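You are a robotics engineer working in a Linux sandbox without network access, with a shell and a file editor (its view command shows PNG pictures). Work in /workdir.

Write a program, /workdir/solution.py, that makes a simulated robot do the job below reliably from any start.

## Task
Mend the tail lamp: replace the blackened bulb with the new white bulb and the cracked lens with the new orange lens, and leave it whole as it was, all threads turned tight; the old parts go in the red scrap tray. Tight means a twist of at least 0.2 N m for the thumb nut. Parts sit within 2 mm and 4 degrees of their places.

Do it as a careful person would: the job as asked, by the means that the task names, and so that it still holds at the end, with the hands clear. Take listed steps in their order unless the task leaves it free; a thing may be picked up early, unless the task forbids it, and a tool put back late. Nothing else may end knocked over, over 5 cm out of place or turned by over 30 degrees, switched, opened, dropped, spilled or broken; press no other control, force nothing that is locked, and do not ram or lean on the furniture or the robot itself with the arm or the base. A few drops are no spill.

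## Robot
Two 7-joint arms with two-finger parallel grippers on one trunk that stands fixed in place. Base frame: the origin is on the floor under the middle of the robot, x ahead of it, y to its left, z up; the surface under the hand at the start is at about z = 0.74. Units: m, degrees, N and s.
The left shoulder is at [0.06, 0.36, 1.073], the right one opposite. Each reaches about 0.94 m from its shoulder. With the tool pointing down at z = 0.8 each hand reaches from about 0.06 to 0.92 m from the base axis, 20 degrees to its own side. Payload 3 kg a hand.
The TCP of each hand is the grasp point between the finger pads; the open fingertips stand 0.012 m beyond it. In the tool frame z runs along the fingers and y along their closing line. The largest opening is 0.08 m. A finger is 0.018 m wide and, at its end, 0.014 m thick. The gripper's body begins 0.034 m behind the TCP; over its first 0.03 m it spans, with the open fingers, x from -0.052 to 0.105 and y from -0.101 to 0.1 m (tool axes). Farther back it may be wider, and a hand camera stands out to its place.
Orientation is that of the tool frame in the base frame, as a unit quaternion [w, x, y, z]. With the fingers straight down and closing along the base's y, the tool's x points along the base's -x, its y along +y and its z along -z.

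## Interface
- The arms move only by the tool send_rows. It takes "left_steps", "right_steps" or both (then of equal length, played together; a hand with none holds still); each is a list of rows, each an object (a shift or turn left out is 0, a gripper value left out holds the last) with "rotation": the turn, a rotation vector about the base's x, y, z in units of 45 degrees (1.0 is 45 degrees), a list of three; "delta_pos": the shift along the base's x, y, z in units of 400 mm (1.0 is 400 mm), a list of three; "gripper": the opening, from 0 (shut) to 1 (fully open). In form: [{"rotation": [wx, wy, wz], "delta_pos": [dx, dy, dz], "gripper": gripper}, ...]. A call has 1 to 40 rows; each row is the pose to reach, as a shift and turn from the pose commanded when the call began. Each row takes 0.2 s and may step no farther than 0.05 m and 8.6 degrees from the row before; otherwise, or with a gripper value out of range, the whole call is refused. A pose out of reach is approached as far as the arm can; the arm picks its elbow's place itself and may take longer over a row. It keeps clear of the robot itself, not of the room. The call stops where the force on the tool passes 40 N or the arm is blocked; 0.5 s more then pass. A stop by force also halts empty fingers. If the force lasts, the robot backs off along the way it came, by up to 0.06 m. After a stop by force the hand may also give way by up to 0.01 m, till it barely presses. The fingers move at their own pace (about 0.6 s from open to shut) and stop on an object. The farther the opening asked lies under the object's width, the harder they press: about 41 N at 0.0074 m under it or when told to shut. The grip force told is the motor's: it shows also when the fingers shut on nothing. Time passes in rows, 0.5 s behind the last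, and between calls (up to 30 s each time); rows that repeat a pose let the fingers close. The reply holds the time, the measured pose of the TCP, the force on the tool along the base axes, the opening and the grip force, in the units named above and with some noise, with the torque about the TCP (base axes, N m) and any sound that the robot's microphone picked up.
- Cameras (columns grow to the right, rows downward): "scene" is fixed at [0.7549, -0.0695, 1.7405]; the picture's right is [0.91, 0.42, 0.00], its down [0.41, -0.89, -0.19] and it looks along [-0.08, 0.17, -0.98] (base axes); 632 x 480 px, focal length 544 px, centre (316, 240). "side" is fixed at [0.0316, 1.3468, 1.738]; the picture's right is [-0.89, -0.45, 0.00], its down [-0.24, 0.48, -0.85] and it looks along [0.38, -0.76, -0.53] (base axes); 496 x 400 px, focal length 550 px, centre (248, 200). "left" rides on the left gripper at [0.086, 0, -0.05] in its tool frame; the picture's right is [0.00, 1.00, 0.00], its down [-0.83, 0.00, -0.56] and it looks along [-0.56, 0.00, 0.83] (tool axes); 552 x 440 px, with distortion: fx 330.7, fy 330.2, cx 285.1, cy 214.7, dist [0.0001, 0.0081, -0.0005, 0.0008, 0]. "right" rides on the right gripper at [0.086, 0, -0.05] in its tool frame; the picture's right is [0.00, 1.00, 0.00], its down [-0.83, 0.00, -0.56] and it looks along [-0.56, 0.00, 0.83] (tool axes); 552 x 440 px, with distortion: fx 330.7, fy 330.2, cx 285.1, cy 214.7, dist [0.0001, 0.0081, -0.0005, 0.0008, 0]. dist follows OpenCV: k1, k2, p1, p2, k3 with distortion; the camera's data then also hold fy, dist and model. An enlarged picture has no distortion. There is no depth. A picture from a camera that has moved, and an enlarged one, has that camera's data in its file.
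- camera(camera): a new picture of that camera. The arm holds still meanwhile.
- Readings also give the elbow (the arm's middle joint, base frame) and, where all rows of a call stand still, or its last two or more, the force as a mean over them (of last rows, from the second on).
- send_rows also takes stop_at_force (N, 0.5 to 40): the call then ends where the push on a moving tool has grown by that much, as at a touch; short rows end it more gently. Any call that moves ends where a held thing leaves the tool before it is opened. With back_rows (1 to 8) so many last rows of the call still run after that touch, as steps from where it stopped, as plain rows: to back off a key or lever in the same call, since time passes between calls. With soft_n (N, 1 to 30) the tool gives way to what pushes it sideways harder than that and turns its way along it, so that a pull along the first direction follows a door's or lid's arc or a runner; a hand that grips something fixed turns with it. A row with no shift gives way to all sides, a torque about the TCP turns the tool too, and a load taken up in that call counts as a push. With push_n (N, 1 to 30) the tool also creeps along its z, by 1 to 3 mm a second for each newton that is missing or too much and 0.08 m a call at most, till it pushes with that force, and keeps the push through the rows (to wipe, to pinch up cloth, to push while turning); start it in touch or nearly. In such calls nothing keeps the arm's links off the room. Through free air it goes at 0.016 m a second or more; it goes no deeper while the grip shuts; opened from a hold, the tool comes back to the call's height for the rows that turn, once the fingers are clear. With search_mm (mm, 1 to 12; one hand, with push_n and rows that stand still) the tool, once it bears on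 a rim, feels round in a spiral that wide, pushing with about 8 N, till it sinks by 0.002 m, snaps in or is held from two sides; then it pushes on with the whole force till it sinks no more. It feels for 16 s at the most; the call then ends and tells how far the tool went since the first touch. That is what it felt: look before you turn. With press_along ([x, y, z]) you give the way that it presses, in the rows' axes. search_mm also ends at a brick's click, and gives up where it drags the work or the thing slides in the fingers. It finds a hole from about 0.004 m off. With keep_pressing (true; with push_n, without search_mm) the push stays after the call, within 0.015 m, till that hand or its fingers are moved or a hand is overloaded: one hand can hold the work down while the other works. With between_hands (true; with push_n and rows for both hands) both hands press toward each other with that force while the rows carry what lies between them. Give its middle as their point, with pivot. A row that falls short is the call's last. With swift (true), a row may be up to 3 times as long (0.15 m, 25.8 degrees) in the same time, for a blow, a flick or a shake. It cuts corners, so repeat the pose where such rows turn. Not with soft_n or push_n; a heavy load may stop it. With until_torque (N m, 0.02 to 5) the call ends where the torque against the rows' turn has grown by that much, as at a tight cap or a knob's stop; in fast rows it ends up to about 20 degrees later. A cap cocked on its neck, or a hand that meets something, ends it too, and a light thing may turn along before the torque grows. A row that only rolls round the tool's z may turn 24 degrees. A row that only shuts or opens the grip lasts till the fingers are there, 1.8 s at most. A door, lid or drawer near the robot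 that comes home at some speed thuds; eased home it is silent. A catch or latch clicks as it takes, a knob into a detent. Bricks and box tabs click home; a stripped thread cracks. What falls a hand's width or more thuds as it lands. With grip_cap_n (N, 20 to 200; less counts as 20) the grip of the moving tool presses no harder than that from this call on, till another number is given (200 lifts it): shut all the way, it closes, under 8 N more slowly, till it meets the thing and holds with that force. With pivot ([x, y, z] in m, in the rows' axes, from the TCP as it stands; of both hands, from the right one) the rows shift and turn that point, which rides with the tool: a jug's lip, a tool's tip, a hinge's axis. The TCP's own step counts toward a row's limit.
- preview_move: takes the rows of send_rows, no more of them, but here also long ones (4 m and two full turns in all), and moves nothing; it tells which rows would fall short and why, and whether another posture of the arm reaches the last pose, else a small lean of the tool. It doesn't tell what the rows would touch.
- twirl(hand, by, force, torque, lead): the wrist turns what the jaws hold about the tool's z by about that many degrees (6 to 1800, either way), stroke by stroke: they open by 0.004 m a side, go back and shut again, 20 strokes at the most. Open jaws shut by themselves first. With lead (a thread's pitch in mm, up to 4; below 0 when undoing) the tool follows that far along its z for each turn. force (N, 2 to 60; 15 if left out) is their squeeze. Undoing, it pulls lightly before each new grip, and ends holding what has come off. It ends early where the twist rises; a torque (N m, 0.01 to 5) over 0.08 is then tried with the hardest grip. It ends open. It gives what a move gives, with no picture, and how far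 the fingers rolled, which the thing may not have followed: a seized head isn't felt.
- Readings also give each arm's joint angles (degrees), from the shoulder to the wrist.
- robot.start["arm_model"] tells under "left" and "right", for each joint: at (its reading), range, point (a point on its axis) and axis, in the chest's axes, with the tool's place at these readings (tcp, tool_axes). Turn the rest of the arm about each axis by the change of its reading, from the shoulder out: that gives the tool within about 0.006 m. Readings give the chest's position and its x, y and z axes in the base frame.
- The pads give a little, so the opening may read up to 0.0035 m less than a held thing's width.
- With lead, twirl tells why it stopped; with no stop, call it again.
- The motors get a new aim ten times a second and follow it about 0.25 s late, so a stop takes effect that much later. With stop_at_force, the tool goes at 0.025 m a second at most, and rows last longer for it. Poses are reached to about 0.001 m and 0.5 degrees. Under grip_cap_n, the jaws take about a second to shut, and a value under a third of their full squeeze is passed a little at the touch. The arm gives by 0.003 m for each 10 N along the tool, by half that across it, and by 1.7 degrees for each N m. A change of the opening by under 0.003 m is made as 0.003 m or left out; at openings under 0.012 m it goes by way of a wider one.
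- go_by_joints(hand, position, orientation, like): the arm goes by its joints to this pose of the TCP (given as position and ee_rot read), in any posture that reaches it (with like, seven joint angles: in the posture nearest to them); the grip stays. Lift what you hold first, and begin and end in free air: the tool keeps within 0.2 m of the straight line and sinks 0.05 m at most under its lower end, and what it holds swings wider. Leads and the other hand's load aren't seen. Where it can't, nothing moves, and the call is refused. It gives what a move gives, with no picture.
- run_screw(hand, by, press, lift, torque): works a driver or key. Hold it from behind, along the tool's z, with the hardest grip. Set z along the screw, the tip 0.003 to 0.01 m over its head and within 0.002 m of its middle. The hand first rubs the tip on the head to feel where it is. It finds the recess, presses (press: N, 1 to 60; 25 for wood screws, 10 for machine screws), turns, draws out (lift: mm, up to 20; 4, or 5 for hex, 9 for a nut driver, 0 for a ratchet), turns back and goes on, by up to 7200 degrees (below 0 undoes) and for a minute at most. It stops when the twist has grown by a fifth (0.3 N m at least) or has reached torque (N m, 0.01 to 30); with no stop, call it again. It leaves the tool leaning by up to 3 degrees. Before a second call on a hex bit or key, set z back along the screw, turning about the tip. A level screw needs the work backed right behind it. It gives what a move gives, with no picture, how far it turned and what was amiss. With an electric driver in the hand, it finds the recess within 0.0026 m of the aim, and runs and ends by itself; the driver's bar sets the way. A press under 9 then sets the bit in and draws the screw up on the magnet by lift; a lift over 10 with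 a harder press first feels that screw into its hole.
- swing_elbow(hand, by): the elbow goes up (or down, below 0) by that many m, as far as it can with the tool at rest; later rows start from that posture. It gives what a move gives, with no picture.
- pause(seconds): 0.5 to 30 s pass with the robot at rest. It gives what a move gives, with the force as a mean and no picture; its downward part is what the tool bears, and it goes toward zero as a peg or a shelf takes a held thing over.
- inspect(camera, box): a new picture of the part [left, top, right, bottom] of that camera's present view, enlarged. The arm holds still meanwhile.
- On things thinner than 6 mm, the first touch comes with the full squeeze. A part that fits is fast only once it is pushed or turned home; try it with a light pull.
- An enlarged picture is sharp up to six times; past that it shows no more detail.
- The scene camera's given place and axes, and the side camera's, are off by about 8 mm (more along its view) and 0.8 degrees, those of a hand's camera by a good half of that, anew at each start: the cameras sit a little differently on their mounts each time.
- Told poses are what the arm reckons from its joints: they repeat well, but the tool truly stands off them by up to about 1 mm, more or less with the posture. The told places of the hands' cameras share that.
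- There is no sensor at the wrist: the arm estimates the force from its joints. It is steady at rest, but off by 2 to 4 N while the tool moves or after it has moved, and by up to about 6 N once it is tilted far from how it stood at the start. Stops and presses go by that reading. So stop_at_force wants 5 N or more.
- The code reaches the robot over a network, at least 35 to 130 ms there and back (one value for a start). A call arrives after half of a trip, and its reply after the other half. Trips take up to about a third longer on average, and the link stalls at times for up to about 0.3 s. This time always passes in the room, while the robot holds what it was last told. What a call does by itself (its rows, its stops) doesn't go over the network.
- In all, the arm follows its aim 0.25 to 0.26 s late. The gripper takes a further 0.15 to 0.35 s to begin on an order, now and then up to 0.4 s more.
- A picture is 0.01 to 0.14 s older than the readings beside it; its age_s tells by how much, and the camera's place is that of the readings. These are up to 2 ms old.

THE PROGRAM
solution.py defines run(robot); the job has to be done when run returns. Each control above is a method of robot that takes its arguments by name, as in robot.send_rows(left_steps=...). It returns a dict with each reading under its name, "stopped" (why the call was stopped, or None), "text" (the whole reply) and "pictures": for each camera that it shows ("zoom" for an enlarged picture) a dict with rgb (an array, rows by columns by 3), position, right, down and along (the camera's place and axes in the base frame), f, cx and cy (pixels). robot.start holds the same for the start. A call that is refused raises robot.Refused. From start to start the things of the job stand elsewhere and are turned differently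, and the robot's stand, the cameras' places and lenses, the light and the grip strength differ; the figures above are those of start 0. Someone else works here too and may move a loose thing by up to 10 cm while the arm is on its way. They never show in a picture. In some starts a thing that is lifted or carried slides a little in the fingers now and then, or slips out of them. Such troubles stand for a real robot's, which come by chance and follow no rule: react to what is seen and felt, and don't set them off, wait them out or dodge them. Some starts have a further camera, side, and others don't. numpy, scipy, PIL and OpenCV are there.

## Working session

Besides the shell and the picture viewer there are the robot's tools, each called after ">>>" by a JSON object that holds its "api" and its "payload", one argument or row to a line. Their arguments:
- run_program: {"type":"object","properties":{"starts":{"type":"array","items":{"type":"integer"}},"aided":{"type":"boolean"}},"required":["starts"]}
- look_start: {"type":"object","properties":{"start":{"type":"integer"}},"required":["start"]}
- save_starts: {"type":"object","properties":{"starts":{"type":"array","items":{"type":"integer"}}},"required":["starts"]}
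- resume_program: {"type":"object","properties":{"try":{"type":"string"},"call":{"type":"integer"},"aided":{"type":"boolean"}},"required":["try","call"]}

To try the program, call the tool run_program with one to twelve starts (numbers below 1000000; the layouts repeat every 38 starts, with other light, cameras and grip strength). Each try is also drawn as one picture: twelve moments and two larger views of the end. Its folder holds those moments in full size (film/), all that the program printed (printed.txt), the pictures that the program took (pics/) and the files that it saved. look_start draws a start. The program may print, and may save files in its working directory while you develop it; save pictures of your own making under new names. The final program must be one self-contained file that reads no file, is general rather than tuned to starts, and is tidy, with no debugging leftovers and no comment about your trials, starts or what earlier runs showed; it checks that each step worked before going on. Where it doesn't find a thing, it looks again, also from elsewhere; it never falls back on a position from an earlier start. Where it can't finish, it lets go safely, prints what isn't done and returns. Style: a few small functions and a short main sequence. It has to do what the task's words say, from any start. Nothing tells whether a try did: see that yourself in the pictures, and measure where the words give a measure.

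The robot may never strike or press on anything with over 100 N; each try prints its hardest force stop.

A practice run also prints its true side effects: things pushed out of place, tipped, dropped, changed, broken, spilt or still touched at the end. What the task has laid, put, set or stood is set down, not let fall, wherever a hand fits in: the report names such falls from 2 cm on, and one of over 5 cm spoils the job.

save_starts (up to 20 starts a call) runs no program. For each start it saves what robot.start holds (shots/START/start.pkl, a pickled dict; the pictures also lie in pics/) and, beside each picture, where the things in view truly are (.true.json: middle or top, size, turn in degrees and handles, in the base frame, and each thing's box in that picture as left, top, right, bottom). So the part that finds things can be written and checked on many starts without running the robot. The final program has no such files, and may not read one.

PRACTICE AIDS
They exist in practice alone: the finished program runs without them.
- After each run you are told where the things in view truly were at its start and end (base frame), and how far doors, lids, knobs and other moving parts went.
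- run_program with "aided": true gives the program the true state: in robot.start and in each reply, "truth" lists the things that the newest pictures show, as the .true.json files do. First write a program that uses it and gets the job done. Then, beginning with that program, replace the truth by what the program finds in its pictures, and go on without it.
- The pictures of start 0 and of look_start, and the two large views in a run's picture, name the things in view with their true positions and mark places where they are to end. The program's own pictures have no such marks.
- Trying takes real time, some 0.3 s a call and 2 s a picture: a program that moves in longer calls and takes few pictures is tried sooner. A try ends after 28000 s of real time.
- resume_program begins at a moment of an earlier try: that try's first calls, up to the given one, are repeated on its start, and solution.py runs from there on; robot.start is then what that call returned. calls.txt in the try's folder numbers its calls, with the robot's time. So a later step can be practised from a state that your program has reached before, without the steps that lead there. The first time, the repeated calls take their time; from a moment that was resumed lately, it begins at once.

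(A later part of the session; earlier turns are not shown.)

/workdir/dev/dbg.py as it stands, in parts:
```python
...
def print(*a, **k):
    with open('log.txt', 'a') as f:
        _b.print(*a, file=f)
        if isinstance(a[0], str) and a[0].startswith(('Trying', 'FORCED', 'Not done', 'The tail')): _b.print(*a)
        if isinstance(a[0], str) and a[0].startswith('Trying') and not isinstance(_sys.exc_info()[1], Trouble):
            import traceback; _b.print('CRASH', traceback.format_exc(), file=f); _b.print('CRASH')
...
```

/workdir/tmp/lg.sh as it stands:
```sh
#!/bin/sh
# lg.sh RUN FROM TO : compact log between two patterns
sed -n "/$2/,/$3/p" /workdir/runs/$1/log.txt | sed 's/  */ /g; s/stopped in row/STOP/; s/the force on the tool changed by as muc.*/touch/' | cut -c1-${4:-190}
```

```bash
cd /workdir && tmp/lg.sh 028_start0 "FORCED DROP blackened" "finds no room" 200 | grep -E "fit|SEARCH|Trying|plan|FORCED" | head -40; echo; grep -n "SEARCHED" runs/028_start[0347]/log.txt | sed 's/  */ /g' | cut -c1-220
```

```text
FORCED DROP blackened bulb 0.02
Trying to scrap the blackened bulb: dropped on purpose
SEARCHED blackened bulb (np.float64(0.5608695652173913), array([ 0.6313, 0.1416, 0.7789, -433.7672, 0. , 0. ])) seat [0.6318 0.1436 0.777 ] true [0.632, 0.143, 0.769] -82.0 0
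 628.2 #295 fit measure blackened bulb [0.5862 0.1878 0.771 ] [0. 0. 0.] m 0.32 moved [ 6.7 -0.8 0. ] ('ERR', [-45.8, 44.8], 0.769, -82.0, 0) 
 631.2 #297 fit measure blackened bulb [0.4947 0.2743 0.771 ] [0. 0. 0.] m 0.12 moved [5.2 1.1 0. ] ('ERR', [-137.3, 131.3], 0.769, -82.0, 0) 
 631.2 #297 fit measure blackened bulb [ 0.5177 -0.0369 0.753 ] [233.5 0. 0. ] m 0.56 moved [-0.3 -1.1 0. ] ('ERR', [-114.3, -179.9], 0.769, -82.0, 0) 
 639.0 #301 fit measure scrap tray [ 0.7211 -0.1549 0.74 ] [89.8 0. 0. ] m 0.87 moved [-2.6 -0.3 0. ] ('ERR', [1.1, 0.1], 0.755, -90.0, 0) 
 639.0 plan reach_for [ 0.5177 -0.0369 0.759 ] 53.5 0
 641.6 #303 fit measure blackened bulb [ 0.6101 -0.0467 0.771 ] [0. 0. 0.] m 0.27 moved [0.5 3.1 0. ] ('ERR', [-21.9, -189.7], 0.769, -82.0, 0) 
 643.5 #305 fit measure blackened bulb [ 0.6296 -0.041 0.771 ] [0. 0. 0.] m 0.25 moved [-0.1 0.9 0. ] ('ERR', [-2.4, -184.0], 0.769, -82.0, 0) 
 643.5 #305 fit measure blackened bulb [0.581 0.1671 0.753 ] [352.4 0. 0. ] m 0.29 moved [-0.7 4.9 0. ] ('ERR', [-51.0, 24.1], 0.769, -82.0, 0) 
 646.7 #307 fit measure blackened bulb [ 0.6507 -0.0468 0.771 ] [0. 0. 0.] m 0.11 moved [1.1 2.1 0. ] ('ERR', [18.7, -189.8], 0.769, -82.0, 0) 
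 669.6 #322 fit measure blackened bulb [0.632 0.2152 0.771 ] [0. 0. 0.] m 0.35 moved [ 2. -1.8 0. ] ('ERR', [0.0, 72.2], 0.769, -82.0, 0) 
 669.6 #322 fit measure blackened bulb [0.9498 0.6645 0.771 ] [0. 0. 0.] m 0.12 moved [-0.2 4.5 0. ] ('ERR', [317.8, 521.5], 0.769, -82.0, 0) 
 669.6 #322 fit measure blackened bulb [ 0.7071 -0.4362 0.771 ] [0. 0. 0.] m 0.46 moved [-0.9 3.8 0. ] ('ERR', [75.1, -579.2], 0.769, -82.0, 0) 
 669.6 #322 fit measure blackened bulb [ 0.6485 -0.0548 0.771 ] [0. 0. 0.] m 0.26 moved [ 0.5 -1.8 0. ] ('ERR', [16.5, -197.8], 0.769, -82.0, 0) 
Trying to scrap the blackened bulb: the blackened bulb isn't to be seen
 674.3 #326 fit measure scrap tray [ 0.7193 -0.155 0.74 ] [89.8 0. 0. ] m 0.94 moved [-2.8 -1.2 0. ] ('ERR', [-0.7, -0.0], 0.755, -90.0, 0) 
 674.3 plan reach_for [ 0.5177 -0.0369 0.759 ] 53.5 0
 676.9 #328 fit measure blackened bulb [ 0.6098 -0.047 0.771 ] [0. 0. 0.] m 0.31 moved [-0.6 2.1 0. ] ('ERR', [-22.2, -190.0], 0.769, -82.0, 0) 
 678.9 #330 fit measure blackened bulb [ 0.6289 -0.0414 0.771 ] [0. 0. 0.] m 0.32 moved [2.7 0.5 0. ] ('ERR', [-3.1, -184.4], 0.769, -82.0, 0) 
 678.9 #330 fit measure blackened bulb [0.6082 0.0984 0.753 ] [78.4 0. 0. ] m 0.55 moved [5.5 2.3 0. ] ('ERR', [-23.8, -44.6], 0.769, -82.0, 0) 
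Trying to scrap the blackened bulb: the right hand finds no room or doesn't reach

runs/028_start0/log.txt:58:SEARCHED thumb nut (np.float64(0.953125), array([ 0.6213, 0.1865, 0.7844, -434.3475, 0. , 0. ])) seat [0.6217 0.1871 0.778 ] true [0.622, 0.188, 0.792] -77.0 0
runs/028_start0/log.txt:93:SEARCHED thumb nut (np.float64(0.953125), array([ 0.6796, -0.0188, 0.7849, -433.631 , 0. , 0. ])) seat [ 0.6798 -0.0172 0.778 ] true [0.68, -0.017, 0.792] -76.0 0
runs/028_start0/log.txt:118:SEARCHED bezel (np.float64(0.6883308714918759), array([ 0.6482, 0.0824, 0.768 , -433.9387, 0. , 0. ])) seat [0.6491 0.0827 0.768 ] true [0.649, 0.084, 0.773] -74.0 0
runs/028_start0/log.txt:145:SEARCHED cracked lens (np.float64(0.6528925619834711), array([ 0.6328, 0.1418, 0.762 , -433.9757, 0. , 0. ])) seat [0.6315 0.1443 0.762 ] true [0.632, 0.144, 0.782] -74.0 0
runs/028_start0/log.txt:197:SEARCHED blackened bulb (np.float64(0.5608695652173913), array([ 0.6313, 0.1416, 0.7789, -433.7672, 0. , 0. ])) seat [0.6318 0.1436 0.777 ] true [0.632, 0.143, 0.769] -82.0 0
runs/028_start3/log.txt:47:SEARCHED thumb nut (np.float64(0.9212121212121211), array([ 0.6129, 0.2202, 0.7843, -474.9299, 0. , 0. ])) seat [0.6142 0.2196 0.778 ] true [0.614, 0.219, 0.792] -162.0 0
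runs/028_start3/log.txt:82:SEARCHED thumb nut (np.float64(0.9159090909090909), array([ 0.5249, 0.0269, 0.7843, -473.8489, 0. , 0. ])) seat [0.526 0.0263 0.778 ] true [0.526, 0.026, 0.792] -160.0 0
runs/028_start3/log.txt:108:SEARCHED bezel (np.float64(0.7496402877697842), array([ 0.5673, 0.1245, 0.768 , -474.6065, 0. , 0. ])) seat [0.5675 0.1239 0.768 ] true [0.568, 0.124, 0.773] -115.0 0
runs/028_start3/log.txt:136:SEARCHED cracked lens (np.float64(0.72), array([ 0.5923, 0.1798, 0.762 , -474.7276, 0. , 0. ])) seat [0.5934 0.1799 0.762 ] true [0.594, 0.179, 0.782] -112.0 0
runs/028_start3/log.txt:186:SEARCHED blackened bulb (np.float64(0.6), array([ 0.5919, 0.1814, 0.7788, -474.4722, 0. , 0. ])) seat [0.5925 0.1803 0.777 ] true [0.593, 0.18, 0.769] -115.0 0
runs/028_start3/log.txt:234:SEARCHED new bulb (np.float64(0.7714285714285715), array([ 0.5918, 0.1818, 0.7788, -474.1981, 0. , 0. ])) seat [0.5919 0.1814 0.777 ] true [0.592, 0.181, 0.769] 73.0 0
runs/028_start3/log.txt:279:SEARCHED new lens (np.float64(0.5952868852459017), array([ 0.592 , 0.1806, 0.762 , -474.2205, 0. , 0. ])) seat [0.5914 0.1812 0.762 ] true [0.593, 0.18, 0.782] -103.0 0
runs/028_start3/log.txt:323:SEARCHED bezel (np.float64(0.9743223965763196), array([ 0.5655, 0.1248, 0.7877, -473.567 , 0. , 0. ])) seat [0.5659 0.1249 0.768 ] true [0.565, 0.125, 0.793] -113.0 20
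runs/028_start3/log.txt:331:SEARCHED bezel (np.float64(0.47357633991537373), array([ 0.5621, 0.1254, 0.787 , -470.5828, 0. , 0. ])) seat [0.5659 0.1249 0.768 ] true [0.559, 0.127, 0.794] -111.0 25
runs/028_start3/log.txt:344:SEARCHED bezel (np.float64(0.4936750705218618), array([ 0.5583, 0.1272, 0.7842, -473.6831, 0. , 0. ])) seat [0.5659 0.1249 0.768 ] true [0.557, 0.128, 0.794] -114.0 28
runs/028_start3/log.txt:358:SEARCHED bezel (np.float64(0.4773448519040903), array([ 0.5586, 0.1288, 0.7855, -472.2976, 0. , 0. ])) seat [0.5659 0.1249 0.768 ] true [0.555, 0.129, 0.794] -113.0 29
runs/028_start3/log.txt:372:SEARCHED bezel (np.float64(0.44390443313953487), array([ 0.545 , 0.1371, 0.768 , -475.8708, 0. , 0. ])) seat [0.5659 0.1249 0.768 ] true [0.554, 0.129, 0.794] -114.0 29
runs/028_start3/log.txt:385:SEARCHED bezel (np.float64(0.985734664764622), array([ 0.5566, 0.1281, 0.788 , -474.5799, 0. , 0. ])) seat [0.5659 0.1249 0.768 ] true [0.555, 0.128, 0.793] -115.0 21
runs/028_start4/log.txt:38:SEARCHED thumb nut (np.float64(0.9159090909090909), array([ 0.5169, 0.1932, 0.7845, 278.7127, 0. , 0. ])) seat [0.5159 0.193 0.778 ] true [0.516, 0.193, 0.792] -84.0 0
runs/028_start4/log.txt:47:SEARCHED thumb nut (np.float64(0.9242424242424242), array([ 0.5177, 0.1933, 0.7841, 278.7127, 0. , 0. ])) seat [0.5159 0.193 0.778 ] true [0.517, 0.194, 0.792] -84.0 0
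runs/028_start4/log.txt:82:SEARCHED thumb nut (np.float64(0.9545454545454546), array([ 0.5494, -0.0175, 0.7843, 278.1095, 0. , 0. ])) seat [ 0.5481 -0.0168 0.778 ] true [0.549, -0.017, 0.792] -84.0 0
runs/028_start4/log.txt:108:SEARCHED bezel (np.float64(0.7303206997084548), array([ 0.5333, 0.087 , 0.768 , 278.8777, 0. , 0. ])) seat [0.5346 0.087 0.768 ] true [0.532, 0.087, 0.773] -81.0 0
runs/028_start4/log.txt:136:SEARCHED cracked lens (np.float64(0.7), array([ 0.525 , 0.1475, 0.762 , 278.8238, 0. , 0. ])) seat [0.5233 0.1496 0.762 ] true [0.524, 0.149, 0.782] -83.0 0
runs/028_start4/log.txt:187:SEARCHED blackened bulb (np.float64(0.5101449275362319), array([ 0.5273, 0.1491, 0.7784, 277.9861, 0. , 0. ])) seat [0.526 0.15 0.777] true [0.526, 0.149, 0.769] -84.0 0
runs/028_start4/log.txt:244:SEARCHED new bulb (np.float64(0.31544117647058817), array([ 0.5233, 0.133 , 0.7844, 278.1929, 0. , 0. ])) seat [0.5272 0.1491 0.777 ] true [0.464, 0.086, 0.751] -71.0 80
runs/028_start4/log.txt:292:SEARCHED new lens (np.float64(0.5567073170731707), array([ 0.5268, 0.1492, 0.762 , 278.1615, 0. , 0. ])) seat [0.5276 0.1492 0.762 ] true [0.526, 0.15, 0.782] -131.0 0
runs/028_start4/log.txt:335:SEARCHED bezel (np.float64(0.9598278335724534), array([ 0.5357, 0.0878, 0.7863, 278.1305, 0. , 0. ])) seat [0.5362 0.0877 0.768 ] true [0.536, 0.089, 0.791] -82.0 20
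runs/028_start4/log.txt:343:SEARCHED bezel (np.float64(0.4653921919770774), array([ 0.5289, 0.0884, 0.77 , 278.9527, 0. , 0. ])) seat [0.5362 0.0877 0.768 ] true [0.546, 0.09, 0.792] -80.0 41
runs/028_start4/log.txt:359:SEARCHED bezel (np.float64(0.5), array([ 0.5298, 0.0903, 0.7693, 278.5576, 0. , 0. ])) seat [0.5362 0.0877 0.768 ] true [0.546, 0.089, 0.792] -81.0 45
runs/028_start4/log.txt:373:SEARCHED bezel (np.float64(0.448728354978355), array([ 0.5177, 0.0858, 0.7762, 278.9069, 0. , 0. ])) seat [0.5362 0.0877 0.768 ] true [0.533, 0.087, 0.792] -80.0 36
runs/028_start4/log.txt:387:SEARCHED bezel (np.float64(0.48515625), array([ 0.5166, 0.089 , 0.7687, 279.2946, 0. , 0. ])) seat [0.5362 0.0877 0.768 ] true [0.534, 0.088, 0.792] -80.0 39
runs/028_start4/log.txt:400:SEARCHED bezel (np.float64(0.472992700729927), array([ 0.5172, 0.0875, 0.768 , 279.329 , 0. , 0. ])) seat [0.5362 0.0877 0.768 ] true [0.534, 0.088, 0.792] -80.0 39
```

```bash
cd /workdir && tmp/lg.sh 028_start7 "= .*fit_bezel" "clear_hands" 200 | grep -vE "plan|let_go|back_off|settle|look_down|reach_for" | head -90
```

```text
===== 616.3 #308 fit_bezel []
 617.5 #310 fit track lamp [0.5292 0.1589 0.74 ] [-474.5 0. 0. ] m 0.84 moved [0.4 0.3 0. ] ('ERR', [0.2, -1.1], 0.766, -114.0, 0) 
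 620.9 #312 fit measure bezel [ 0.4772 -0.1536 0.74 ] [90.3 0. 0. ] m 0.67 moved [ 0.6 -2.2 0. ] ('ERR', [0.2, 61.4], 0.745, -90.0, 0) 
 626.2 #316 l go<lower [ 0.4773 -0.1538 0.7554] [-89.5 0.1] F [0.5, 1.4, 2.7] Tz -0.09 w 0.0747 j3 22 
 628.7 #318 l grip<clasp<pick [ 0.4776 -0.1534 0.7536] [-89.5 -0.4] F [0.8, 0.6, 1.9] Tz -0.15 w 0.0566 j3 22 
 629.5 #319 l shift<pick<fetch [ 0.4775 -0.1534 0.7787] [-89.5 -0.6] F [1.1, 0.9, -4.1] Tz -0.08 w 0.0566 j3 23 
 632.6 held bezel true offset [-62.6 0.1 8.5] hang [-0.3 -0. 13.6] yaw -115.0 -115 tilt 1
 632.6 #321 fit check_hold bezel [0.4564 0.1917 0.8134] [-114.5 -0.5 0.5] m 0.37 moved [ 0.3 -0.8 -0.9] ('ERR', [26.4, 55.7], 0.82, -115.0, 1) 
 632.6 #321 fit track lamp [0.53 0.1585 0.74 ] [-475.2 0. 0. ] m 0.72 moved [ 0.7 -0.4 0. ] ('ERR', [1.0, -1.5], 0.766, -114.0, 0) 
 637.1 #325 l go<offer [0.5298 0.1598 0.8156] [-114.4 -0. ] F [-0.3, -0.5, -2.0] Tz -0.1 w 0.0566 j3 30 STOP 2 (left hand): touch
 642.1 #326 l wriggle<fit_bezel [0.5295 0.1561 0.8127] [-114.3 -0.3] F [-1.6, 0.0, -1.2] Tz -0.06 w 0.0566 j3 30 
 647.0 #327 l wriggle<fit_bezel [0.5255 0.1597 0.8123] [-114.5 -0.3] F [1.7, 1.8, -2.4] Tz -0.09 w 0.0566 j3 30 
 652.0 #328 l wriggle<fit_bezel [0.5297 0.1619 0.813 ] [-114.4 0.1] F [0.8, -1.6, -1.3] Tz 0.01 w 0.0566 j3 30 
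 657.0 #329 l wriggle<fit_bezel [0.5297 0.1591 0.8128] [-114.5 -0. ] F [0.5, 0.6, -2.9] Tz -0.02 w 0.0566 j3 30 
 658.1 #330 l shift<touch_down<fit_bezel [0.5299 0.1596 0.8118] [-114.5 -0.3] F [0.4, 0.4, -2.8] Tz -0.04 w 0.0566 j3 29 STOP 3 (left hand): touch
 663.1 #331 l wriggle<fit_bezel [0.5296 0.1569 0.8098] [-114.4 -0. ] F [-1.7, 1.5, -0.8] Tz 0.0 w 0.0566 j3 29 
 668.1 #332 l wriggle<fit_bezel [0.5256 0.1602 0.8094] [-114.4 -0. ] F [1.7, 1.2, -1.9] Tz -0.02 w 0.0566 j3 29 
 673.1 #333 l wriggle<fit_bezel [0.53 0.1615 0.8097] [-114.5 0.2] F [1.2, -2.9, -0.8] Tz 0.1 w 0.0566 j3 29 
 678.0 #334 l wriggle<fit_bezel [0.5292 0.1593 0.8091] [-114.5 -0. ] F [0.6, -0.3, -1.8] Tz 0.0 w 0.0566 j3 29 
 679.3 #335 l shift<touch_down<fit_bezel [0.5292 0.1594 0.8075] [-114.4 0.1] F [-0.4, 0.1, -2.5] Tz 0.05 w 0.0566 j3 29 STOP 3 (left hand): touch
 684.3 #336 l wriggle<fit_bezel [0.5292 0.1571 0.8059] [-114.4 -0.3] F [-2.5, 2.1, 2.3] Tz 0.02 w 0.0566 j3 28 
 689.3 #337 l wriggle<fit_bezel [0.5264 0.1594 0.8054] [-114.4 -0. ] F [1.9, 1.3, 0.1] Tz -0.06 w 0.0566 j3 29 
 694.2 #338 l wriggle<fit_bezel [0.53 0.1603 0.8054] [-114.5 0.3] F [-0.4, -6.3, -2.5] Tz 0.11 w 0.0566 j3 29 
 699.2 #339 l wriggle<fit_bezel [0.5293 0.1588 0.805 ] [-114.5 -0. ] F [-0.6, 0.9, 0.2] Tz 0.09 w 0.0566 j3 29 
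 700.3 #340 l shift<touch_down<fit_bezel [0.5293 0.159 0.8052] [-114.5 0.1] F [-0.5, 1.2, -1.8] Tz 0.15 w 0.0566 j3 29 STOP 3 (left hand): touch
Trying to put the bezel back: the bezel doesn't go down over the studs
 707.5 #344 l go<set_down [0.525 0.5203 0.762 ] [-114.7 0.8] F [0.5, 1.6, 1.8] Tz 0.09 w 0.0566 j3 19 
FORCED DROP bezel -0.02
 710.2 #346 l shift [0.5254 0.5208 0.7915] [-114.7 0.1] F [-0.4, 0.5, -1.2] Tz -0.01 w 0.0618 j3 21 
Trying to put the bezel back: dropped on purpose
 717.4 #351 fit measure bezel [0.5261 0.5199 0.74 ] [65.3 0. 0. ] m 0.64 moved [-3.3 -1.9 0. ] ('ERR', [26.1, 55.9], 0.745, -115.0, 0) 
 722.6 #353 fit track lamp [0.5305 0.1599 0.74 ] [-474.3 0. 0. ] m 0.78 moved [1.3 0.9 0. ] ('ERR', [0.5, -0.1], 0.766, -114.0, 0) 
 725.7 #355 fit measure bezel [0.5257 0.5202 0.74 ] [65.3 0. 0. ] m 0.66 moved [-0.4 -2.7 0. ] ('ERR', [25.7, 56.2], 0.745, -115.0, 0) 
 730.8 #359 l go<lower [0.5256 0.5203 0.7558] [-114.7 0.1] F [-0.1, -0.7, 0.7] Tz -0.11 w 0.0747 j3 14 
 733.2 #361 l grip<clasp<pick [0.5255 0.5204 0.7534] [-114.7 -0.2] F [0.3, -1.2, -0.3] Tz -0.01 w 0.0566 j3 14 
 734.7 #362 l shift<pick<fetch [0.5257 0.5199 0.7787] [-114.7 -0.4] F [-1.3, 0.1, -2.5] Tz -0.03 w 0.0566 j3 17 
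 737.9 held bezel true offset [-62.5 0. 8.4] hang [-0.1 0. 13.4] yaw -115.0 -114 tilt 0
 737.9 #364 fit check_hold bezel [0.4582 0.1907 0.8143] [-113.5 -0. 0.6] m 0.35 moved [ 0.5 -1.1 -0.6] ('ERR', [26.2, 55.7], 0.82, -115.0, 0) 
 737.9 #364 fit track lamp [0.5308 0.1597 0.74 ] [-475. 0. 0.] m 0.60 moved [ 0.3 -0.2 0. ] ('ERR', [0.8, -0.3], 0.766, -114.0, 0) 
 742.4 #368 l go<offer [0.5309 0.1599 0.8149] [-114. 0.4] F [0.0, -0.2, -3.3] Tz 0.01 w 0.0566 j3 27 STOP 2 (left hand): touch
 747.3 #369 l wriggle<fit_bezel [0.5304 0.1566 0.8127] [-114.4 -0.2] F [-1.2, 1.6, -3.2] Tz 0.03 w 0.0566 j3 26 
 752.3 #370 l wriggle<fit_bezel [0.5263 0.1602 0.8122] [-114.4 -0.3] F [0.8, 1.9, -1.4] Tz -0.08 w 0.0566 j3 26 
 757.4 #371 l wriggle<fit_bezel [0.5299 0.1626 0.8124] [-114.4 -0.4] F [0.9, -0.5, -0.4] Tz 0.11 w 0.0566 j3 26 
 762.4 #372 l wriggle<fit_bezel [0.5301 0.1598 0.8121] [-114.4 -0.3] F [0.2, -1.4, -0.9] Tz -0.05 w 0.0566 j3 26 
 763.8 #373 l shift<touch_down<fit_bezel [0.5302 0.1601 0.8095] [-114.4 -0.2] F [1.6, -0.1, -1.6] Tz -0.09 w 0.0566 j3 26 STOP 4 (left hand): touch
 768.8 #374 l wriggle<fit_bezel [0.5301 0.1572 0.8066] [-114.3 0.1] F [-1.7, 1.4, -1.4] Tz -0.21 w 0.0566 j3 26 
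 773.8 #375 l wriggle<fit_bezel [0.5267 0.16 0.8069] [-114.1 0.1] F [1.9, -0.2, -1.8] Tz -0.09 w 0.0566 j3 26 
 778.7 #376 l wriggle<fit_bezel [0.5303 0.1603 0.8074] [-114.3 0.4] F [1.2, -4.1, -2.4] Tz -0.07 w 0.0566 j3 26 
 783.7 #377 l wriggle<fit_bezel [0.5308 0.1602 0.8069] [-114.2 0.1] F [-0.8, -0.2, -1.9] Tz -0.19 w 0.0566 j3 26 
 784.9 #378 l shift<touch_down<fit_bezel [0.5302 0.16 0.8069] [-114.2 0.1] F [-0.8, 0.2, -1.8] Tz -0.11 w 0.0566 j3 26 STOP 3 (left hand): touch
 789.9 #379 l wriggle<fit_bezel [0.5302 0.1569 0.806 ] [-114.4 -0.1] F [-2.6, 2.6, 6.2] Tz -0.27 w 0.0566 j3 26 
 794.8 #380 l wriggle<fit_bezel [0.5272 0.1598 0.806 ] [-114.1 -0.1] F [2.9, 1.9, 3.6] Tz 0.1 w 0.0566 j3 25 
 799.8 #381 l wriggle<fit_bezel [0.5306 0.1599 0.806 ] [-114.4 -0. ] F [-0.1, -4.7, 4.0] Tz 0.0 w 0.0566 j3 26 
 804.8 #382 l wriggle<fit_bezel [0.5305 0.1591 0.8056] [-114.4 -0. ] F [-0.8, 0.4, 7.0] Tz -0.19 w 0.0566 j3 26 
 805.6 #383 l shift<touch_down<fit_bezel [0.5303 0.1593 0.8057] [-114.3 0.1] F [0.1, 0.3, -0.7] Tz -0.1 w 0.0566 j3 26 STOP 1 (left hand): touch
Trying to put the bezel back: the bezel doesn't go down over the studs
 812.6 #387 l go<set_down [0.5247 0.5054 0.7619] [-114.3 0.7] F [0.8, 0.8, 0.2] Tz 0.01 w 0.0566 j3 16 
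 814.6 #388 l shift<touch_down<set_down [0.5248 0.5059 0.7531] [-114.4 0.6] F [-0.8, -0.1, -0.6] Tz -0.1 w 0.0566 j3 15 STOP 7 (left hand): touch
 819.7 #392 fit track lamp [0.5294 0.1555 0.74 ] [-473.9 0. 0. ] m 0.77 moved [-1.1 -4.4 0. ] ('ERR', [0.4, -0.5], 0.766, -114.0, 0) 
 823.4 #394 fit measure bezel [0.5235 0.5008 0.74 ] [65.5 0. 0. ] m 0.66 moved [-1.2 -1.9 0. ] ('ERR', [26.5, 56.8], 0.745, -114.0, 0) 
 829.1 #398 l go<lower [0.5238 0.5013 0.7557] [-114.2 -0.1] F [0.6, 0.6, 1.1] Tz 0.1 w 0.0747 j3 13 
 831.6 #400 l grip<clasp<pick [0.5238 0.5008 0.7534] [-114.9 -0.1] F [1.6, 0.5, 0.2] Tz 0.03 w 0.0566 j3 13 
 832.4 #401 l shift<pick<fetch [0.5226 0.5004 0.778 ] [-114.8 -0.2] F [1.3, 0.3, -2.9] Tz 0.0 w 0.0566 j3 16 
 835.4 held bezel true offset [-62.8 0.3 8.6] hang [-0.2 -0. 13.4] yaw -114.0 -114 tilt 0
 835.4 #403 fit check_hold bezel [0.4571 0.1872 0.8146] [-113.4 0.1 0.3] m 0.38 moved [-0. -1.3 -0.6] ('ERR', [25.1, 56.2], 0.82, -114.0, 0) 
 835.4 #403 fit track lamp [0.53 0.1548 0.74 ] [-475. 0. 0.] m 0.74 moved [ 0.6 -0.7 0. ] ('ERR', [1.0, -1.2], 0.766, -114.0, 0) 
 840.8 #408 l go<offer [0.5296 0.1569 0.8129] [-113.8 -0.3] F [-0.4, -0.6, -1.0] Tz -0.11 w 0.0566 j3 25 STOP 2 (left hand): touch
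 845.8 #409 l wriggle<fit_bezel [0.529 0.1537 0.8106] [-114. -0.] F [-1.1, 0.8, 0.3] Tz -0.04 w 0.0566 j3 25 
 850.8 #410 l wriggle<fit_bezel [0.5256 0.1562 0.8105] [-114. 0.1] F [0.4, 1.0, 0.7] Tz 0.09 w 0.0566 j3 26 
 855.7 #411 l wriggle<fit_bezel [0.529 0.1591 0.8104] [-114. 0.2] F [0.4, -1.0, -1.6] Tz -0.01 w 0.0566 j3 26 
 860.7 #412 l wriggle<fit_bezel [0.5292 0.1565 0.8099] [-114. 0.2] F [1.5, -1.8, -2.3] Tz -0.1 w 0.0566 j3 25 
 862.0 #413 l shift<touch_down<fit_bezel [0.5295 0.1558 0.8086] [-114. -0.] F [0.0, -0.3, -2.8] Tz 0.0 w 0.0566 j3 25 STOP 3 (left hand): touch
 867.0 #414 l wriggle<fit_bezel [0.5293 0.1533 0.8066] [-113.9 -0. ] F [-1.6, 0.5, -0.9] Tz 0.0 w 0.0566 j3 25 
 871.9 #415 l wriggle<fit_bezel [0.5261 0.1568 0.8068] [-113.8 0.3] F [1.9, 0.8, -0.9] Tz 0.04 w 0.0566 j3 25 
 876.9 #416 l wriggle<fit_bezel [0.5296 0.1565 0.807 ] [-114. 0.5] F [-2.0, -6.7, -0.5] Tz -0.06 w 0.0566 j3 25 
 881.9 #417 l wriggle<fit_bezel [0.5295 0.1559 0.8062] [-113.9 0.1] F [-0.2, 0.5, -0.8] Tz -0.05 w 0.0566 j3 25 
 883.2 #418 l shift<touch_down<fit_bezel [0.5294 0.156 0.8051] [-114. 0.1] F [-0.7, 0.8, -1.5] Tz 0.05 w 0.0566 j3 25 STOP 4 (left hand): touch
 888.2 #419 l wriggle<fit_bezel [0.5294 0.1531 0.8041] [-114.1 0.3] F [-1.8, 1.9, 3.9] Tz -0.03 w 0.0566 j3 25 
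 893.1 #420 l wriggle<fit_bezel [0.526 0.1563 0.8043] [-113.9 0.1] F [3.4, 0.3, 3.1] Tz 0.12 w 0.0566 j3 25 
 898.1 #421 l wriggle<fit_bezel [0.5298 0.1564 0.8041] [-114.1 0.3] F [0.6, -7.1, 2.2] Tz -0.05 w 0.0566 j3 25 
 903.1 #422 l wriggle<fit_bezel [0.5294 0.1553 0.804 ] [-114. 0.3] F [-0.6, 0.8, 5.2] Tz -0.11 w 0.0566 j3 25 
 904.2 #423 l shift<touch_down<fit_bezel [0.5292 0.1554 0.8042] [-114. 0.4] F [-0.3, 1.2, -1.5] Tz -0.13 w 0.0566 j3 25 STOP 3 (left hand): touch
Trying to put the bezel back: the bezel doesn't go down over the studs
 911.2 #427 l go<set_down [0.5248 0.5042 0.7621] [-114.1 0.5] F [-0.1, -0.7, 1.4] Tz -0.06 w 0.0566 j3 15 
 913.2 #428 l shift<touch_down<set_down [0.5246 0.5045 0.7527] [-114.1 0.5] F [-0.3, -1.0, -2.8] Tz -0.09 w 0.0566 j3 14 STOP 7 (left hand): touch
 918.2 #432 fit track lamp [0.5302 0.1559 0.74 ] [-473.8 0. 0. ] m 0.78 moved [0.8 0.4 0. ] ('ERR', [1.2, -1.1], 0.766, -114.0, 0) 
 921.1 #434 fit measure bezel [0.5251 0.5041 0.74 ] [66. 0. 0.] m 0.65 moved [-2.4 -4.7 0. ] ('ERR', [26.1, 56.1], 0.745, -114.0, 0) 
 923.8 #435 l go<lower [0.5255 0.5039 0.7558] [-114. 0.1] F [-0.3, -0.3, 0.6] Tz 0.05 w 0.0747 j3 13 
 926.3 #437 l grip<clasp<pick [0.525 0.5041 0.7536] [-114. -0.1] F [0.2, 0.3, 0.4] Tz -0.16 w 0.0566 j3 12 
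 927.2 #438 l shift<pick<fetch [0.5246 0.5042 0.7791] [-114. -0.3] F [0.2, -0.8, -3.3] Tz -0.03 w 0.0566 j3 15 
```

```bash
cd /workdir && cat > tmp/st1.py <<'E'
import re,glob,collections,numpy as np
D=collections.defaultdict(list)
for f in sorted(glob.glob('runs/02[4-7]*/printed.txt')+glob.glob('runs/028*/log.txt')):
    z=0
    for l in open(f):
        m=re.match(r"\s*[\d.]+ #\d+ [lr] \S+ \[\s*(\S+)\s+(\S+)\s+([\d.]+)\s*\]",l)
        if m: z=float(m[3])
        m=re.search(r"fit (measure|check_hold) (.*?) \[\s*(\S+)\s+(\S+)\s+([\d.]+)\s*\].* m (\S+) moved.*'ERR', \[(\S+), (\S+)\], (\S+), (\S+), (\S+)\)",l)
        if not m: continue
        e=np.hypot(float(m[7]),float(m[8])); name=m[2]
        ok=e<6
        if 'bulb' in name and m[1]=='measure':
            lying=float(m[5])<0.76; tl=float(m[11])>45
            ok=(lying==tl) and e<(14 if lying else 6)
        D[m[1],name,ok].append((float(m[6]),f.split('/')[1],l.split()[1]))
for k in sorted(D):
    v=sorted(D[k]); a=np.array([x[0] for x in v])
    print(k,len(v),'lowest' if k[2] else 'highest',(v[:7] if k[2] else v[-6:]), np.percentile(a,[10,50]).round(2))
E
python3 tmp/st1.py | sed "s/_start/s/g; s/'//g"
```

```text
(check_hold, bezel, np.False_) 6 highest [(0.33, 028s7, #515), (0.35, 028s7, #364), (0.36, 028s7, #440), (0.37, 028s7, #321), (0.38, 028s7, #403), (0.42, 028s7, #478)] [0.34 0.36]
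(check_hold, bezel, np.True_) 20 lowest [(0.84, 028s14, #302), (0.85, 027s36, #304), (0.86, 028s22, #287), (0.87, 028s4, #495), (0.88, 027s12, #352), (0.89, 027s11, #297), (0.89, 027s12, #291)] [0.86 0.9 ]
(check_hold, new bulb, np.True_) 18 lowest [(0.65, 028s9, #272), (0.7, 027s9, #243), (0.76, 027s9, #303), (0.78, 028s16, #233), (0.78, 028s3, #374), (0.79, 028s7, #247), (0.81, 028s22, #225)] [0.74 0.84]
(check_hold, new lens, np.True_) 17 lowest [(0.83, 028s7, #292), (0.84, 027s11, #272), (0.84, 028s16, #264), (0.86, 027s10, #278), (0.86, 028s22, #256), (0.86, 028s4, #469), (0.86, 028s9, #320)] [0.84 0.87]
(check_hold, thumb nut, np.True_) 28 lowest [(0.82, 027s6, #318), (0.83, 027s36, #393), (0.83, 027s6, #393), (0.84, 028s14, #424), (0.85, 027s36, #325), (0.88, 028s19, #326), (0.88, 028s19, #402)] [0.84 0.96]
(measure, bezel, np.False_) 142 highest [(0.65, 028s7, #434), (0.66, 028s7, #355), (0.66, 028s7, #394), (0.67, 028s7, #312), (0.67, 028s7, #506), (0.68, 028s7, #469)] [0.14 0.23]
(measure, bezel, np.True_) 38 lowest [(0.83, 024s18, #338), (0.89, 024s36, #302), (0.91, 027s36, #296), (0.91, 027s9, #356), (0.93, 024s8, #300), (0.93, 027s12, #284), (0.93, 027s12, #343)] [0.92 0.96]
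(measure, blackened bulb, np.False_) 47 highest [(0.42, 027s4, #518), (0.46, 028s0, #322), (0.52, 027s4, #475), (0.55, 028s0, #330), (0.56, 028s0, #297), (0.62, 027s3, #408)] [0.12 0.32]
(measure, blackened bulb, np.True_) 12 lowest [(0.85, 027s4, #518), (0.87, 027s4, #405), (0.87, 027s4, #475), (0.87, 027s4, #497), (0.91, 027s4, #451), (0.94, 027s7, #238), (0.94, 027s7, #256)] [0.87 0.94]
(measure, cracked lens, np.False_) 128 highest [(0.96, 027s1, #334), (0.96, 027s1, #366), (1.0, 027s1, #401), (1.0, 027s1, #433), (1.0, 027s1, #465), (1.0, 027s1, #500)] [0.07 0.24]
(measure, cracked lens, np.True_) 4 lowest [(0.95, 027s3, #307), (0.97, 027s4, #283), (0.99, 027s4, #300), (1.0, 027s3, #323)] [0.96 0.98]
(measure, new bulb, False) 132 highest [(0.5, 028s7, #223), (0.58, 024s15, #209), (0.58, 024s18, #35), (0.63, 028s9, #229), (0.79, 027s7, #35), (0.8, 028s7, #35)] [0.23 0.3 ]
(measure, new bulb, np.True_) 132 lowest [(0.65, 028s20, #204), (0.68, 027s0, #37), (0.68, 028s0, #37), (0.7, 027s6, #205), (0.71, 024s15, #286), (0.71, 027s7, #35), (0.71, 028s9, #217)] [0.75 0.88]
(measure, new lens, np.True_) 64 lowest [(0.74, 028s7, #279), (0.74, 028s9, #307), (0.76, 024s15, #34), (0.79, 027s36, #269), (0.79, 027s9, #34), (0.83, 024s36, #35), (0.83, 028s16, #34)] [0.83 0.88]
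(measure, scrap tray, np.True_) 191 lowest [(0.73, 027s11, #34), (0.75, 028s9, #34), (0.77, 027s9, #34), (0.78, 028s16, #34), (0.81, 027s3, #34), (0.82, 028s0, #34), (0.85, 027s0, #34)] [0.9  0.94]
(measure, thumb nut, np.False_) 3 highest [(0.36, 027s4, #66), (0.54, 027s3, #96), (0.76, 027s1, #97)] [0.4  0.54]
(measure, thumb nut, np.True_) 49 lowest [(0.79, 028s9, #475), (0.83, 024s8, #443), (0.83, 028s9, #383), (0.84, 028s14, #408), (0.88, 024s17, #295), (0.88, 024s2, #388), (0.88, 027s31, #325)] [0.88 0.92]
```

```bash
cd /workdir && python3 - <<'E'
import re,glob,numpy as np
d=[]
for f in sorted(glob.glob('runs/02[4-7]*/printed.txt')+glob.glob('runs/028*/log.txt')):
    L=[l for l in open(f)]
    for i,l in enumerate(L):
        if 'grip<clasp<unscrew' in l or 'clasp<unscrew' in l or ('grip<clasp' in l and 'shift<unscrew' in L[i+1]):
            F=[float(re.search(r"F \[\S+ \S+ (\S+)\]",x)[1]) for x in L[i:i+3] if ' F [' in x]
            if len(F)==3: d.append((round(F[1]-F[0],1),round(F[2]-F[0],1)))
d=np.array(d); print(len(d),np.sort(d[:,0])[:8],np.sort(d[:,1])[:8],np.median(d,0))
E
tmp/lg.sh 028_start7 "FORCED DROP bezel" "= .*scrap" 200 | head -14; tmp/lg.sh 028_start4 "FORCED DROP thumb" "FORCED DROP thumb" 200 | head -32
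```

```text
64 [-3.7 -3.1 -3.  -2.9 -2.5 -2.3 -2.2 -2.1] [-3.1 -3.1 -2.9 -2.6 -2.6 -2.5 -2.3 -2.3] [-0.9 -1. ]
FORCED DROP bezel -0.019
 355.4 #125 l shift [ 0.4802 -0.1552 0.7923] [-89.6 -0.2] F [-0.2, -0.6, -2.1] Tz -0.18 w 0.0618 j3 20 
Trying to take off the bezel: dropped on purpose
 356.2 #126 r grip<let_go<free_hands [ 0.3998 -0.42 1.0398] [0.1 0.1] F [-0.3, 1.6, -0.1] Tz 0.04 w 0.0799 j3 -5 
 357.3 #127 l grip<let_go<free_hands [ 0.4802 -0.1555 0.7924] [-89.6 -0.2] F [-0.2, -0.6, -2.1] Tz -0.18 w 0.0777 j3 20 
 358.3 #128 l shift<back_off<free_hands [ 0.48 -0.1558 0.8368] [-89.5 -0.2] F [1.3, 1.1, -1.6] Tz -0.06 w 0.0777 j3 22 
 365.5 #132 fit measure bezel [ 0.4811 -0.1544 0.74 ] [90.2 0. 0. ] m 1.00 moved [-0.1 -0.2 0. ] ('ERR', [1.1, 0.6], 0.745, -90.0, 0) 
===== 365.5 #132 scrap ['cracked lens']
FORCED DROP bezel -0.02
 710.2 #346 l shift [0.5254 0.5208 0.7915] [-114.7 0.1] F [-0.4, 0.5, -1.2] Tz -0.01 w 0.0618 j3 21 
Trying to put the bezel back: dropped on purpose
 711.0 #347 r grip<let_go<free_hands [ 0.3995 -0.4198 1.0398] [0.3 0.2] F [-0.4, 1.1, -0.7] Tz -0.12 w 0.0799 j3 -3 
 712.1 #348 l grip<let_go<free_hands [0.5255 0.5209 0.7914] [-114.7 0.1] F [-0.4, 0.3, -0.8] Tz -0.02 w 0.0777 j3 21 
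 713.1 #349 l shift<back_off<free_hands [0.5249 0.52 0.8367] [-114.7 0.1] F [0.1, 0.1, -1.6] Tz 0.1 w 0.0777 j3 27 
FORCED DROP thumb nut 0.03
 183.4 #60 l shift<unscrew<attempt [0.5161 0.1932 0.8226] [-81.4 -0.3] F [0.2, -0.4, -1.3] Tz -0.26 w 0.0298 j3 27 
 184.3 #61 l shift<shift [0.5156 0.1931 0.8528] [-81.3 -0.3] F [0.7, -0.7, -1.4] Tz -0.14 w 0.0298 j3 31 
Trying to undo a thumb nut: dropped on purpose
 185.1 #62 r grip<let_go<free_hands [ 0.4001 -0.4201 1.0401] [0.2 0.1] F [-1.4, 2.9, -0.4] Tz -0.11 w 0.08 j3 -5 
 186.3 #63 l grip<let_go<free_hands [0.5156 0.1928 0.8529] [-81.4 -0.3] F [0.6, -0.8, -1.1] Tz -0.15 w 0.0458 j3 31 
 187.3 #64 l shift<back_off<free_hands [0.5166 0.1929 0.8972] [-81.2 -0.2] F [0.9, -1.5, -2.3] Tz -0.17 w 0.0458 j3 35 
SEARCHED thumb nut (np.float64(0.9159090909090909), array([ 0.5169, 0.1932, 0.7845, 278.7127, 0. , 0. ])) seat [0.5159 0.193 0.778 ] true [0.516, 0.193, 0.792] -84.0 0
 192.7 plan reach_for [0.5169 0.1932 0.799 ] 278.7 0.0
 197.5 #70 l go<lower [0.5168 0.1937 0.8011] [-81. 0.2] F [0.6, -0.9, 0.1] Tz -0.05 w 0.0412 j3 28 
 199.8 #72 l grip<clasp<pick [0.5168 0.1927 0.7993] [-81.6 0.2] F [0.6, -0.9, 0.7] Tz -0.11 w 0.0248 j3 28 
 201.0 #73 l shift<pick<retrieve [0.5165 0.1929 0.7994] [-81.6 0.2] F [-0.8, -1.5, -2.8] Tz 0.0 w 0.0248 j3 28 STOP 3 (left hand): touch
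Trying to undo a thumb nut: the thumb nut doesn't come off
 201.8 #74 r grip<let_go<free_hands [ 0.4 -0.4201 1.0401] [0.2 0.1] F [-1.5, 1.6, -1.9] Tz 0.05 w 0.08 j3 -5 
 202.9 #75 l grip<let_go<free_hands [0.517 0.1927 0.8005] [-81.6 0.2] F [0.2, -0.2, -0.6] Tz -0.08 w 0.0408 j3 28 
 203.9 #76 l shift<back_off<free_hands [0.5168 0.1934 0.8459] [-81.6 0.2] F [0.6, 0.1, -1.2] Tz -0.15 w 0.0408 j3 35 
SEARCHED thumb nut (np.float64(0.9242424242424242), array([ 0.5177, 0.1933, 0.7841, 278.7127, 0. , 0. ])) seat [0.5159 0.193 0.778 ] true [0.517, 0.194, 0.792] -84.0 0
 209.3 plan reach_for [0.5177 0.1933 0.7986] 278.7 0.0
 216.4 #85 l go<lower [0.5177 0.1932 0.8 ] [-81.4 -0. ] F [-0.5, -1.8, 0.1] Tz 0.05 w 0.0438 j3 33 
 219.0 #87 l grip<clasp<pick [0.5175 0.1932 0.7988] [-81.4 0.2] F [0.5, -1.4, -0.1] Tz -0.06 w 0.0248 j3 33 
 220.8 #88 l shift<pick<retrieve [0.5175 0.1934 0.8191] [-81.4 0.2] F [0.0, -0.8, -2.0] Tz -0.39 w 0.0248 j3 36 
 221.5 #89 l shift<pick<retrieve [0.5178 0.1942 0.843 ] [-81.4 0.2] F [0.8, -1.1, -1.2] Tz -0.13 w 0.0248 j3 40 
 221.5 plan set_down [0.48 0.2798 0.7547] 278.7 0.0
 225.0 #91 l go<set_down [0.4806 0.281 0.7627] [-81.2 0.1] F [0.2, -1.2, 0.2] Tz -0.15 w 0.0248 j3 24 
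 226.8 #92 l shift<touch_down<set_down [0.4807 0.2807 0.7545] [-81.2 -0.1] F [1.1, -0.7, 0.5] Tz 0.0 w 0.0248 j3 22 STOP 6 (left hand): touch
 227.8 #93 l grip<let_go<set_down [0.4807 0.2808 0.7545] [-81.2 -0.1] F [1.0, -0.6, 0.5] Tz 0.0 w 0.0408 j3 22 
 228.8 #94 l shift<back_off<set_down [0.4809 0.2812 0.7994] [-81.2 -0.1] F [0.2, 0.1, -1.2] Tz -0.28 w 0.0408 j3 33 
===== 228.8 #94 unscrew ['thumb nut']
 230.9 #96 fit track lamp [0.533 0.0883 0.74 ] [278.2 0. 0. ] m 0.83 moved [1.1 0.1 0. ] ('ERR', [1.0, -0.7], 0.766, -82.0, 0) 
 230.9 plan reach_for [ 0.5481 -0.0166 0.7925] 278.2 0.0
 232.8 #98 fit track lamp [0.5332 0.0881 0.74 ] [278.1 0. 0. ] m 0.83 moved [ 0.1 -0.2 0. ] ('ERR', [1.2, -0.9], 0.766, -82.0, 0) 
 235.4 #99 l go<lower [ 0.5483 -0.0173 0.7947] [-82. 0.2] F [0.4, 0.4, -0.2] Tz 0.01 w 0.0416 j3 34 
```

```bash
cd /workdir && grep -n -B9 -A16 "met something" runs/028_start19/log.txt | sed 's/  */ /g; s/stopped in row/STOP/' | cut -c1-190; grep "#35 .*new bulb" runs/028_start7/log.txt | sed 's/  */ /g'; grep "#229 .*new bulb" runs/028_start9/log.txt | sed 's/  */ /g';  grep -B6 -A3 "slid in\|slipped out" runs/028_start14/log.txt | sed 's/  */ /g; s/stopped in row/STOP/' | cut -c1-190
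```

```text
130- 477.7 #200 r grip<let_go<set_down [ 0.6614 -0.3008 0.7796] [89.7 -0.1] F [-1.9, -0.3, 0.2] Tz 0.01 w 0.04 j3 10 
131- 478.6 #201 r shift<back_off<set_down [ 0.6603 -0.3009 0.8242] [89.7 -0.1] F [-1.7, -1.2, -0.5] Tz -0.29 w 0.04 j3 12 
132- 481.4 #203 fit measure scrap tray [ 0.6692 -0.2554 0.74 ] [89.9 0. 0. ] m 0.96 moved [-3.7 -1.3 0. ] ('ERR', [-0.8, -0.4], 0.755, -90.0, 0) 
133-===== 481.4 #203 fit_bulb []
134- 488.1 #207 fit track lamp [0.6718 0.0229 0.74 ] [-449.2 0. 0. ] m 0.93 moved [0.4 1.2 0. ] ('ERR', [-0.2, 0.9], 0.766, -89.0, 0) 
135- 488.1 plan reach_for [0.5895 0.3174 0.759 ] 42.6 0
136- 492.5 #209 fit measure new bulb [0.5741 0.3052 0.771 ] [0. 0. 0.] m 0.25 moved [-4.9 -1.6 0. ] ('ERR', [-18.9, -19.8], 0.751, 7.0, 80) 
137- 492.5 #209 fit measure new bulb [0.5887 0.3174 0.753 ] [65. 0. 0.] m 0.86 moved [-3.7 -2.9 0. ] ('ERR', [-4.3, -7.6], 0.751, 7.0, 80) 
138- 496.9 #212 l go<lower [0.5886 0.3171 0.7621] [45.2 0. ] F [1.8, -0.9, 1.3] Tz 0.08 w 0.0749 j3 -12 STOP 5 (left hand): the force on the tool changed by as much 
139:Trying to fit the new bulb: the hand met something on its way to the new bulb
140- 497.7 #213 r grip<let_go<free_hands [ 0.4003 -0.4198 1.0407] [ 0.3 -0.5] F [-1.7, -0.6, 1.3] Tz -0.26 w 0.08 j3 -5 
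141- 498.7 #214 l grip<let_go<free_hands [0.5886 0.3172 0.7621] [45.2 0. ] F [1.9, -0.8, 1.4] Tz 0.07 w 0.08 j3 -12 
142- 499.6 #215 l shift<back_off<free_hands [0.5879 0.3174 0.8064] [45.2 0. ] F [1.4, 0.1, 0.9] Tz 0.01 w 0.08 j3 -15 
143- 503.8 #217 fit track lamp [0.6723 0.0231 0.74 ] [-449.2 0. 0. ] m 0.93 moved [0.5 0.1 0. ] ('ERR', [0.3, 1.1], 0.766, -89.0, 0) 
144- 503.8 plan reach_for [0.5887 0.3174 0.759 ] 45.0 0
145- 508.2 #219 fit measure new bulb [0.5798 0.3035 0.771 ] [0. 0. 0.] m 0.24 moved [ 0. -3.5 0. ] ('ERR', [-13.2, -21.5], 0.751, 7.0, 80) 
146- 508.2 #219 fit measure new bulb [0.5887 0.3172 0.753 ] [64.7 0. 0. ] m 0.93 moved [-3. -3.2 0. ] ('ERR', [-4.3, -7.8], 0.751, 7.0, 80) 
147- 513.1 #223 l go<lower [0.589 0.3173 0.7619] [44.7 -0. ] F [-0.2, 0.9, 7.0] Tz 0.03 w 0.0749 j3 -11 
148- 517.1 #225 l grip<clasp<pick [0.5897 0.3178 0.7616] [44.8 -0. ] F [2.9, 1.7, 8.3] Tz -0.12 w 0.0237 j3 -12 
149- 517.9 #226 l shift<pick<fetch [0.5876 0.3173 0.7824] [44.8 -0.1] F [1.3, 1.4, 0.0] Tz -0.03 w 0.0237 j3 -13 
150- 517.9 plan set_down [0.4658 0.4758 0.7612] 44.7 0
151- 522.5 #228 l go<set_down [0.4664 0.4758 0.7687] [44.8 0.2] F [2.5, -1.2, -0.2] Tz 0.08 w 0.0237 j3 -11 
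152- 524.4 #229 l shift<touch_down<set_down [0.4666 0.4751 0.7616] [44.8 0.3] F [1.5, 0.0, 0.3] Tz 0.08 w 0.024 j3 -10 STOP 7 (left hand): the force on the tool changed by as much 
153- 525.5 #230 l grip<let_go<set_down [0.4666 0.4752 0.7615] [44.8 0.3] F [1.4, 0.1, 0.4] Tz 0.08 w 0.04 j3 -10 
154- 526.5 #231 l shift<back_off<set_down [0.4657 0.4758 0.806 ] [44.8 0.3] F [2.1, 0.3, -0.7] Tz -0.07 w 0.04 j3 -18 
155- 526.5 plan reach_for [0.4658 0.4743 0.759 ] 64.7 25.0
 57.6 #35 fit measure new bulb [0.4922 0.4541 0.771 ] [0. 0. 0.] m 0.80 moved [-0.2 -0.2 0. ] ('ERR', [-2.8, 6.1], 0.751, -111.0, 80) 
 57.6 #35 fit measure new bulb [0.4911 0.4545 0.753 ] [303.1 0. 0. ] m 0.78 moved [ 0.6 -1. 0. ] ('ERR', [-3.9, 6.5], 0.751, -111.0, 80) 
 504.1 #229 fit measure new bulb [0.746 0.23 0.771] [0. 0. 0.] m 0.63 moved [-1.3 1.1 0. ] ('ERR', [-4.0, -4.0], 0.751, 76.0, 80) 
 504.1 #229 fit measure new bulb [0.7565 0.2275 0.753 ] [129.9 0. 0. ] m 0.88 moved [-0.2 2.4 0. ] ('ERR', [6.5, -6.5], 0.751, 76.0, 80) 
 596.8 #278 fit measure bezel [0.6158 0.3716 0.74 ] [66. 0. 0.] m 0.93 moved [ 0. -0.9 0. ] ('ERR', [-0.2, -0.4], 0.745, -114.0, 0) 
 599.6 #279 l go<lower [0.6151 0.3714 0.7553] [-114.2 -0. ] F [-0.9, 0.4, 0.3] Tz 0.1 w 0.075 j3 16 
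 602.3 #281 l grip<clasp<pick [0.6158 0.3715 0.7545] [-114.2 0. ] F [-1.2, 1.2, 0.7] Tz 0.26 w 0.0567 j3 16 
 603.3 #282 l shift<pick<fetch [0.6162 0.3718 0.7796] [-114.1 0.1] F [-0.4, 0.4, -2.3] Tz 0.09 w 0.0567 j3 18 
 606.6 held bezel true offset [-0.3 0.2 12.8] hang [ 0.1 -0. 14.5] yaw -114.0 -114 tilt 0
 606.6 #284 fit check_hold bezel [0.6003 0.0269 0.8092] [-113.7 0.2 -0.3] m 0.90 moved [-0.7 -0.6 -3.1] ('ERR', [-0.7, -0.1], 0.814, -114.0, 0) 
Trying to put the bezel back: the bezel has slid in the fingers
 607.5 #285 r grip<let_go<free_hands [ 0.4002 -0.4199 1.0399] [-0. -0.3] F [0.6, -0.8, -0.9] Tz 0.16 w 0.0801 j3 -5 
 608.5 #286 l shift<back_off<free_hands [0.6003 0.0275 0.8716] [-113.6 -0.2] F [-0.9, 0.5, -4.0] Tz -0.03 w 0.0564 j3 26 
 608.5 plan set_down [0.6006 0.3705 0.7576] -473.6 0.0
--
 844.9 plan reach_for [0.5099 0.0697 0.7545] -523.4 0
 847.3 #395 fit measure thumb nut [0.5091 0.0682 0.74 ] [0. 0. 0.] m 0.94 moved [-0.8 -0. 0. ] ('ERR', [0.1, -0.8], 0.747, -116.0, 0) 
 852.5 #399 l go<lower [0.5087 0.0677 0.7562] [-163.2 -0. ] F [-0.9, 0.0, 1.2] Tz 0.33 w 0.042 j3 26 
 855.5 #401 l grip<clasp<pick [0.5091 0.0691 0.7539] [-163.7 -0.1] F [-0.8, -0.2, 0.2] Tz -0.01 w 0.0249 j3 26 
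 856.2 #402 l shift<pick<fetch [0.5095 0.0689 0.7791] [-163.7 -0. ] F [-0.6, -0.4, -0.4] Tz 0.16 w 0.0255 j3 29 
 857.0 #403 l travel<offer [0.5096 0.069 0.7864] [-163.7 -0. ] F [-0.5, 1.1, -1.5] Tz 0.23 w 0.006 j3 30 STOP 1 (left hand): the held thing left the tool; the comman 
Trying to screw a thumb nut tight: the thumb nut slipped out of the fingers
 857.8 #404 r grip<let_go<free_hands [ 0.4001 -0.4199 1.0399] [-0. -0.3] F [-1.4, -0.2, -0.3] Tz 0.0 w 0.0801 j3 -5 
 858.9 #405 l grip<let_go<free_hands [0.5095 0.0689 0.7867] [-163.7 -0. ] F [-1.3, 0.4, -0.2] Tz 0.18 w 0.0159 j3 30 
 859.9 #406 l shift<back_off<free_hands [0.5091 0.0683 0.8315] [-163.7 -0.1] F [-0.4, 1.3, -1.9] Tz 0.11 w 0.0159 j3 35 
```

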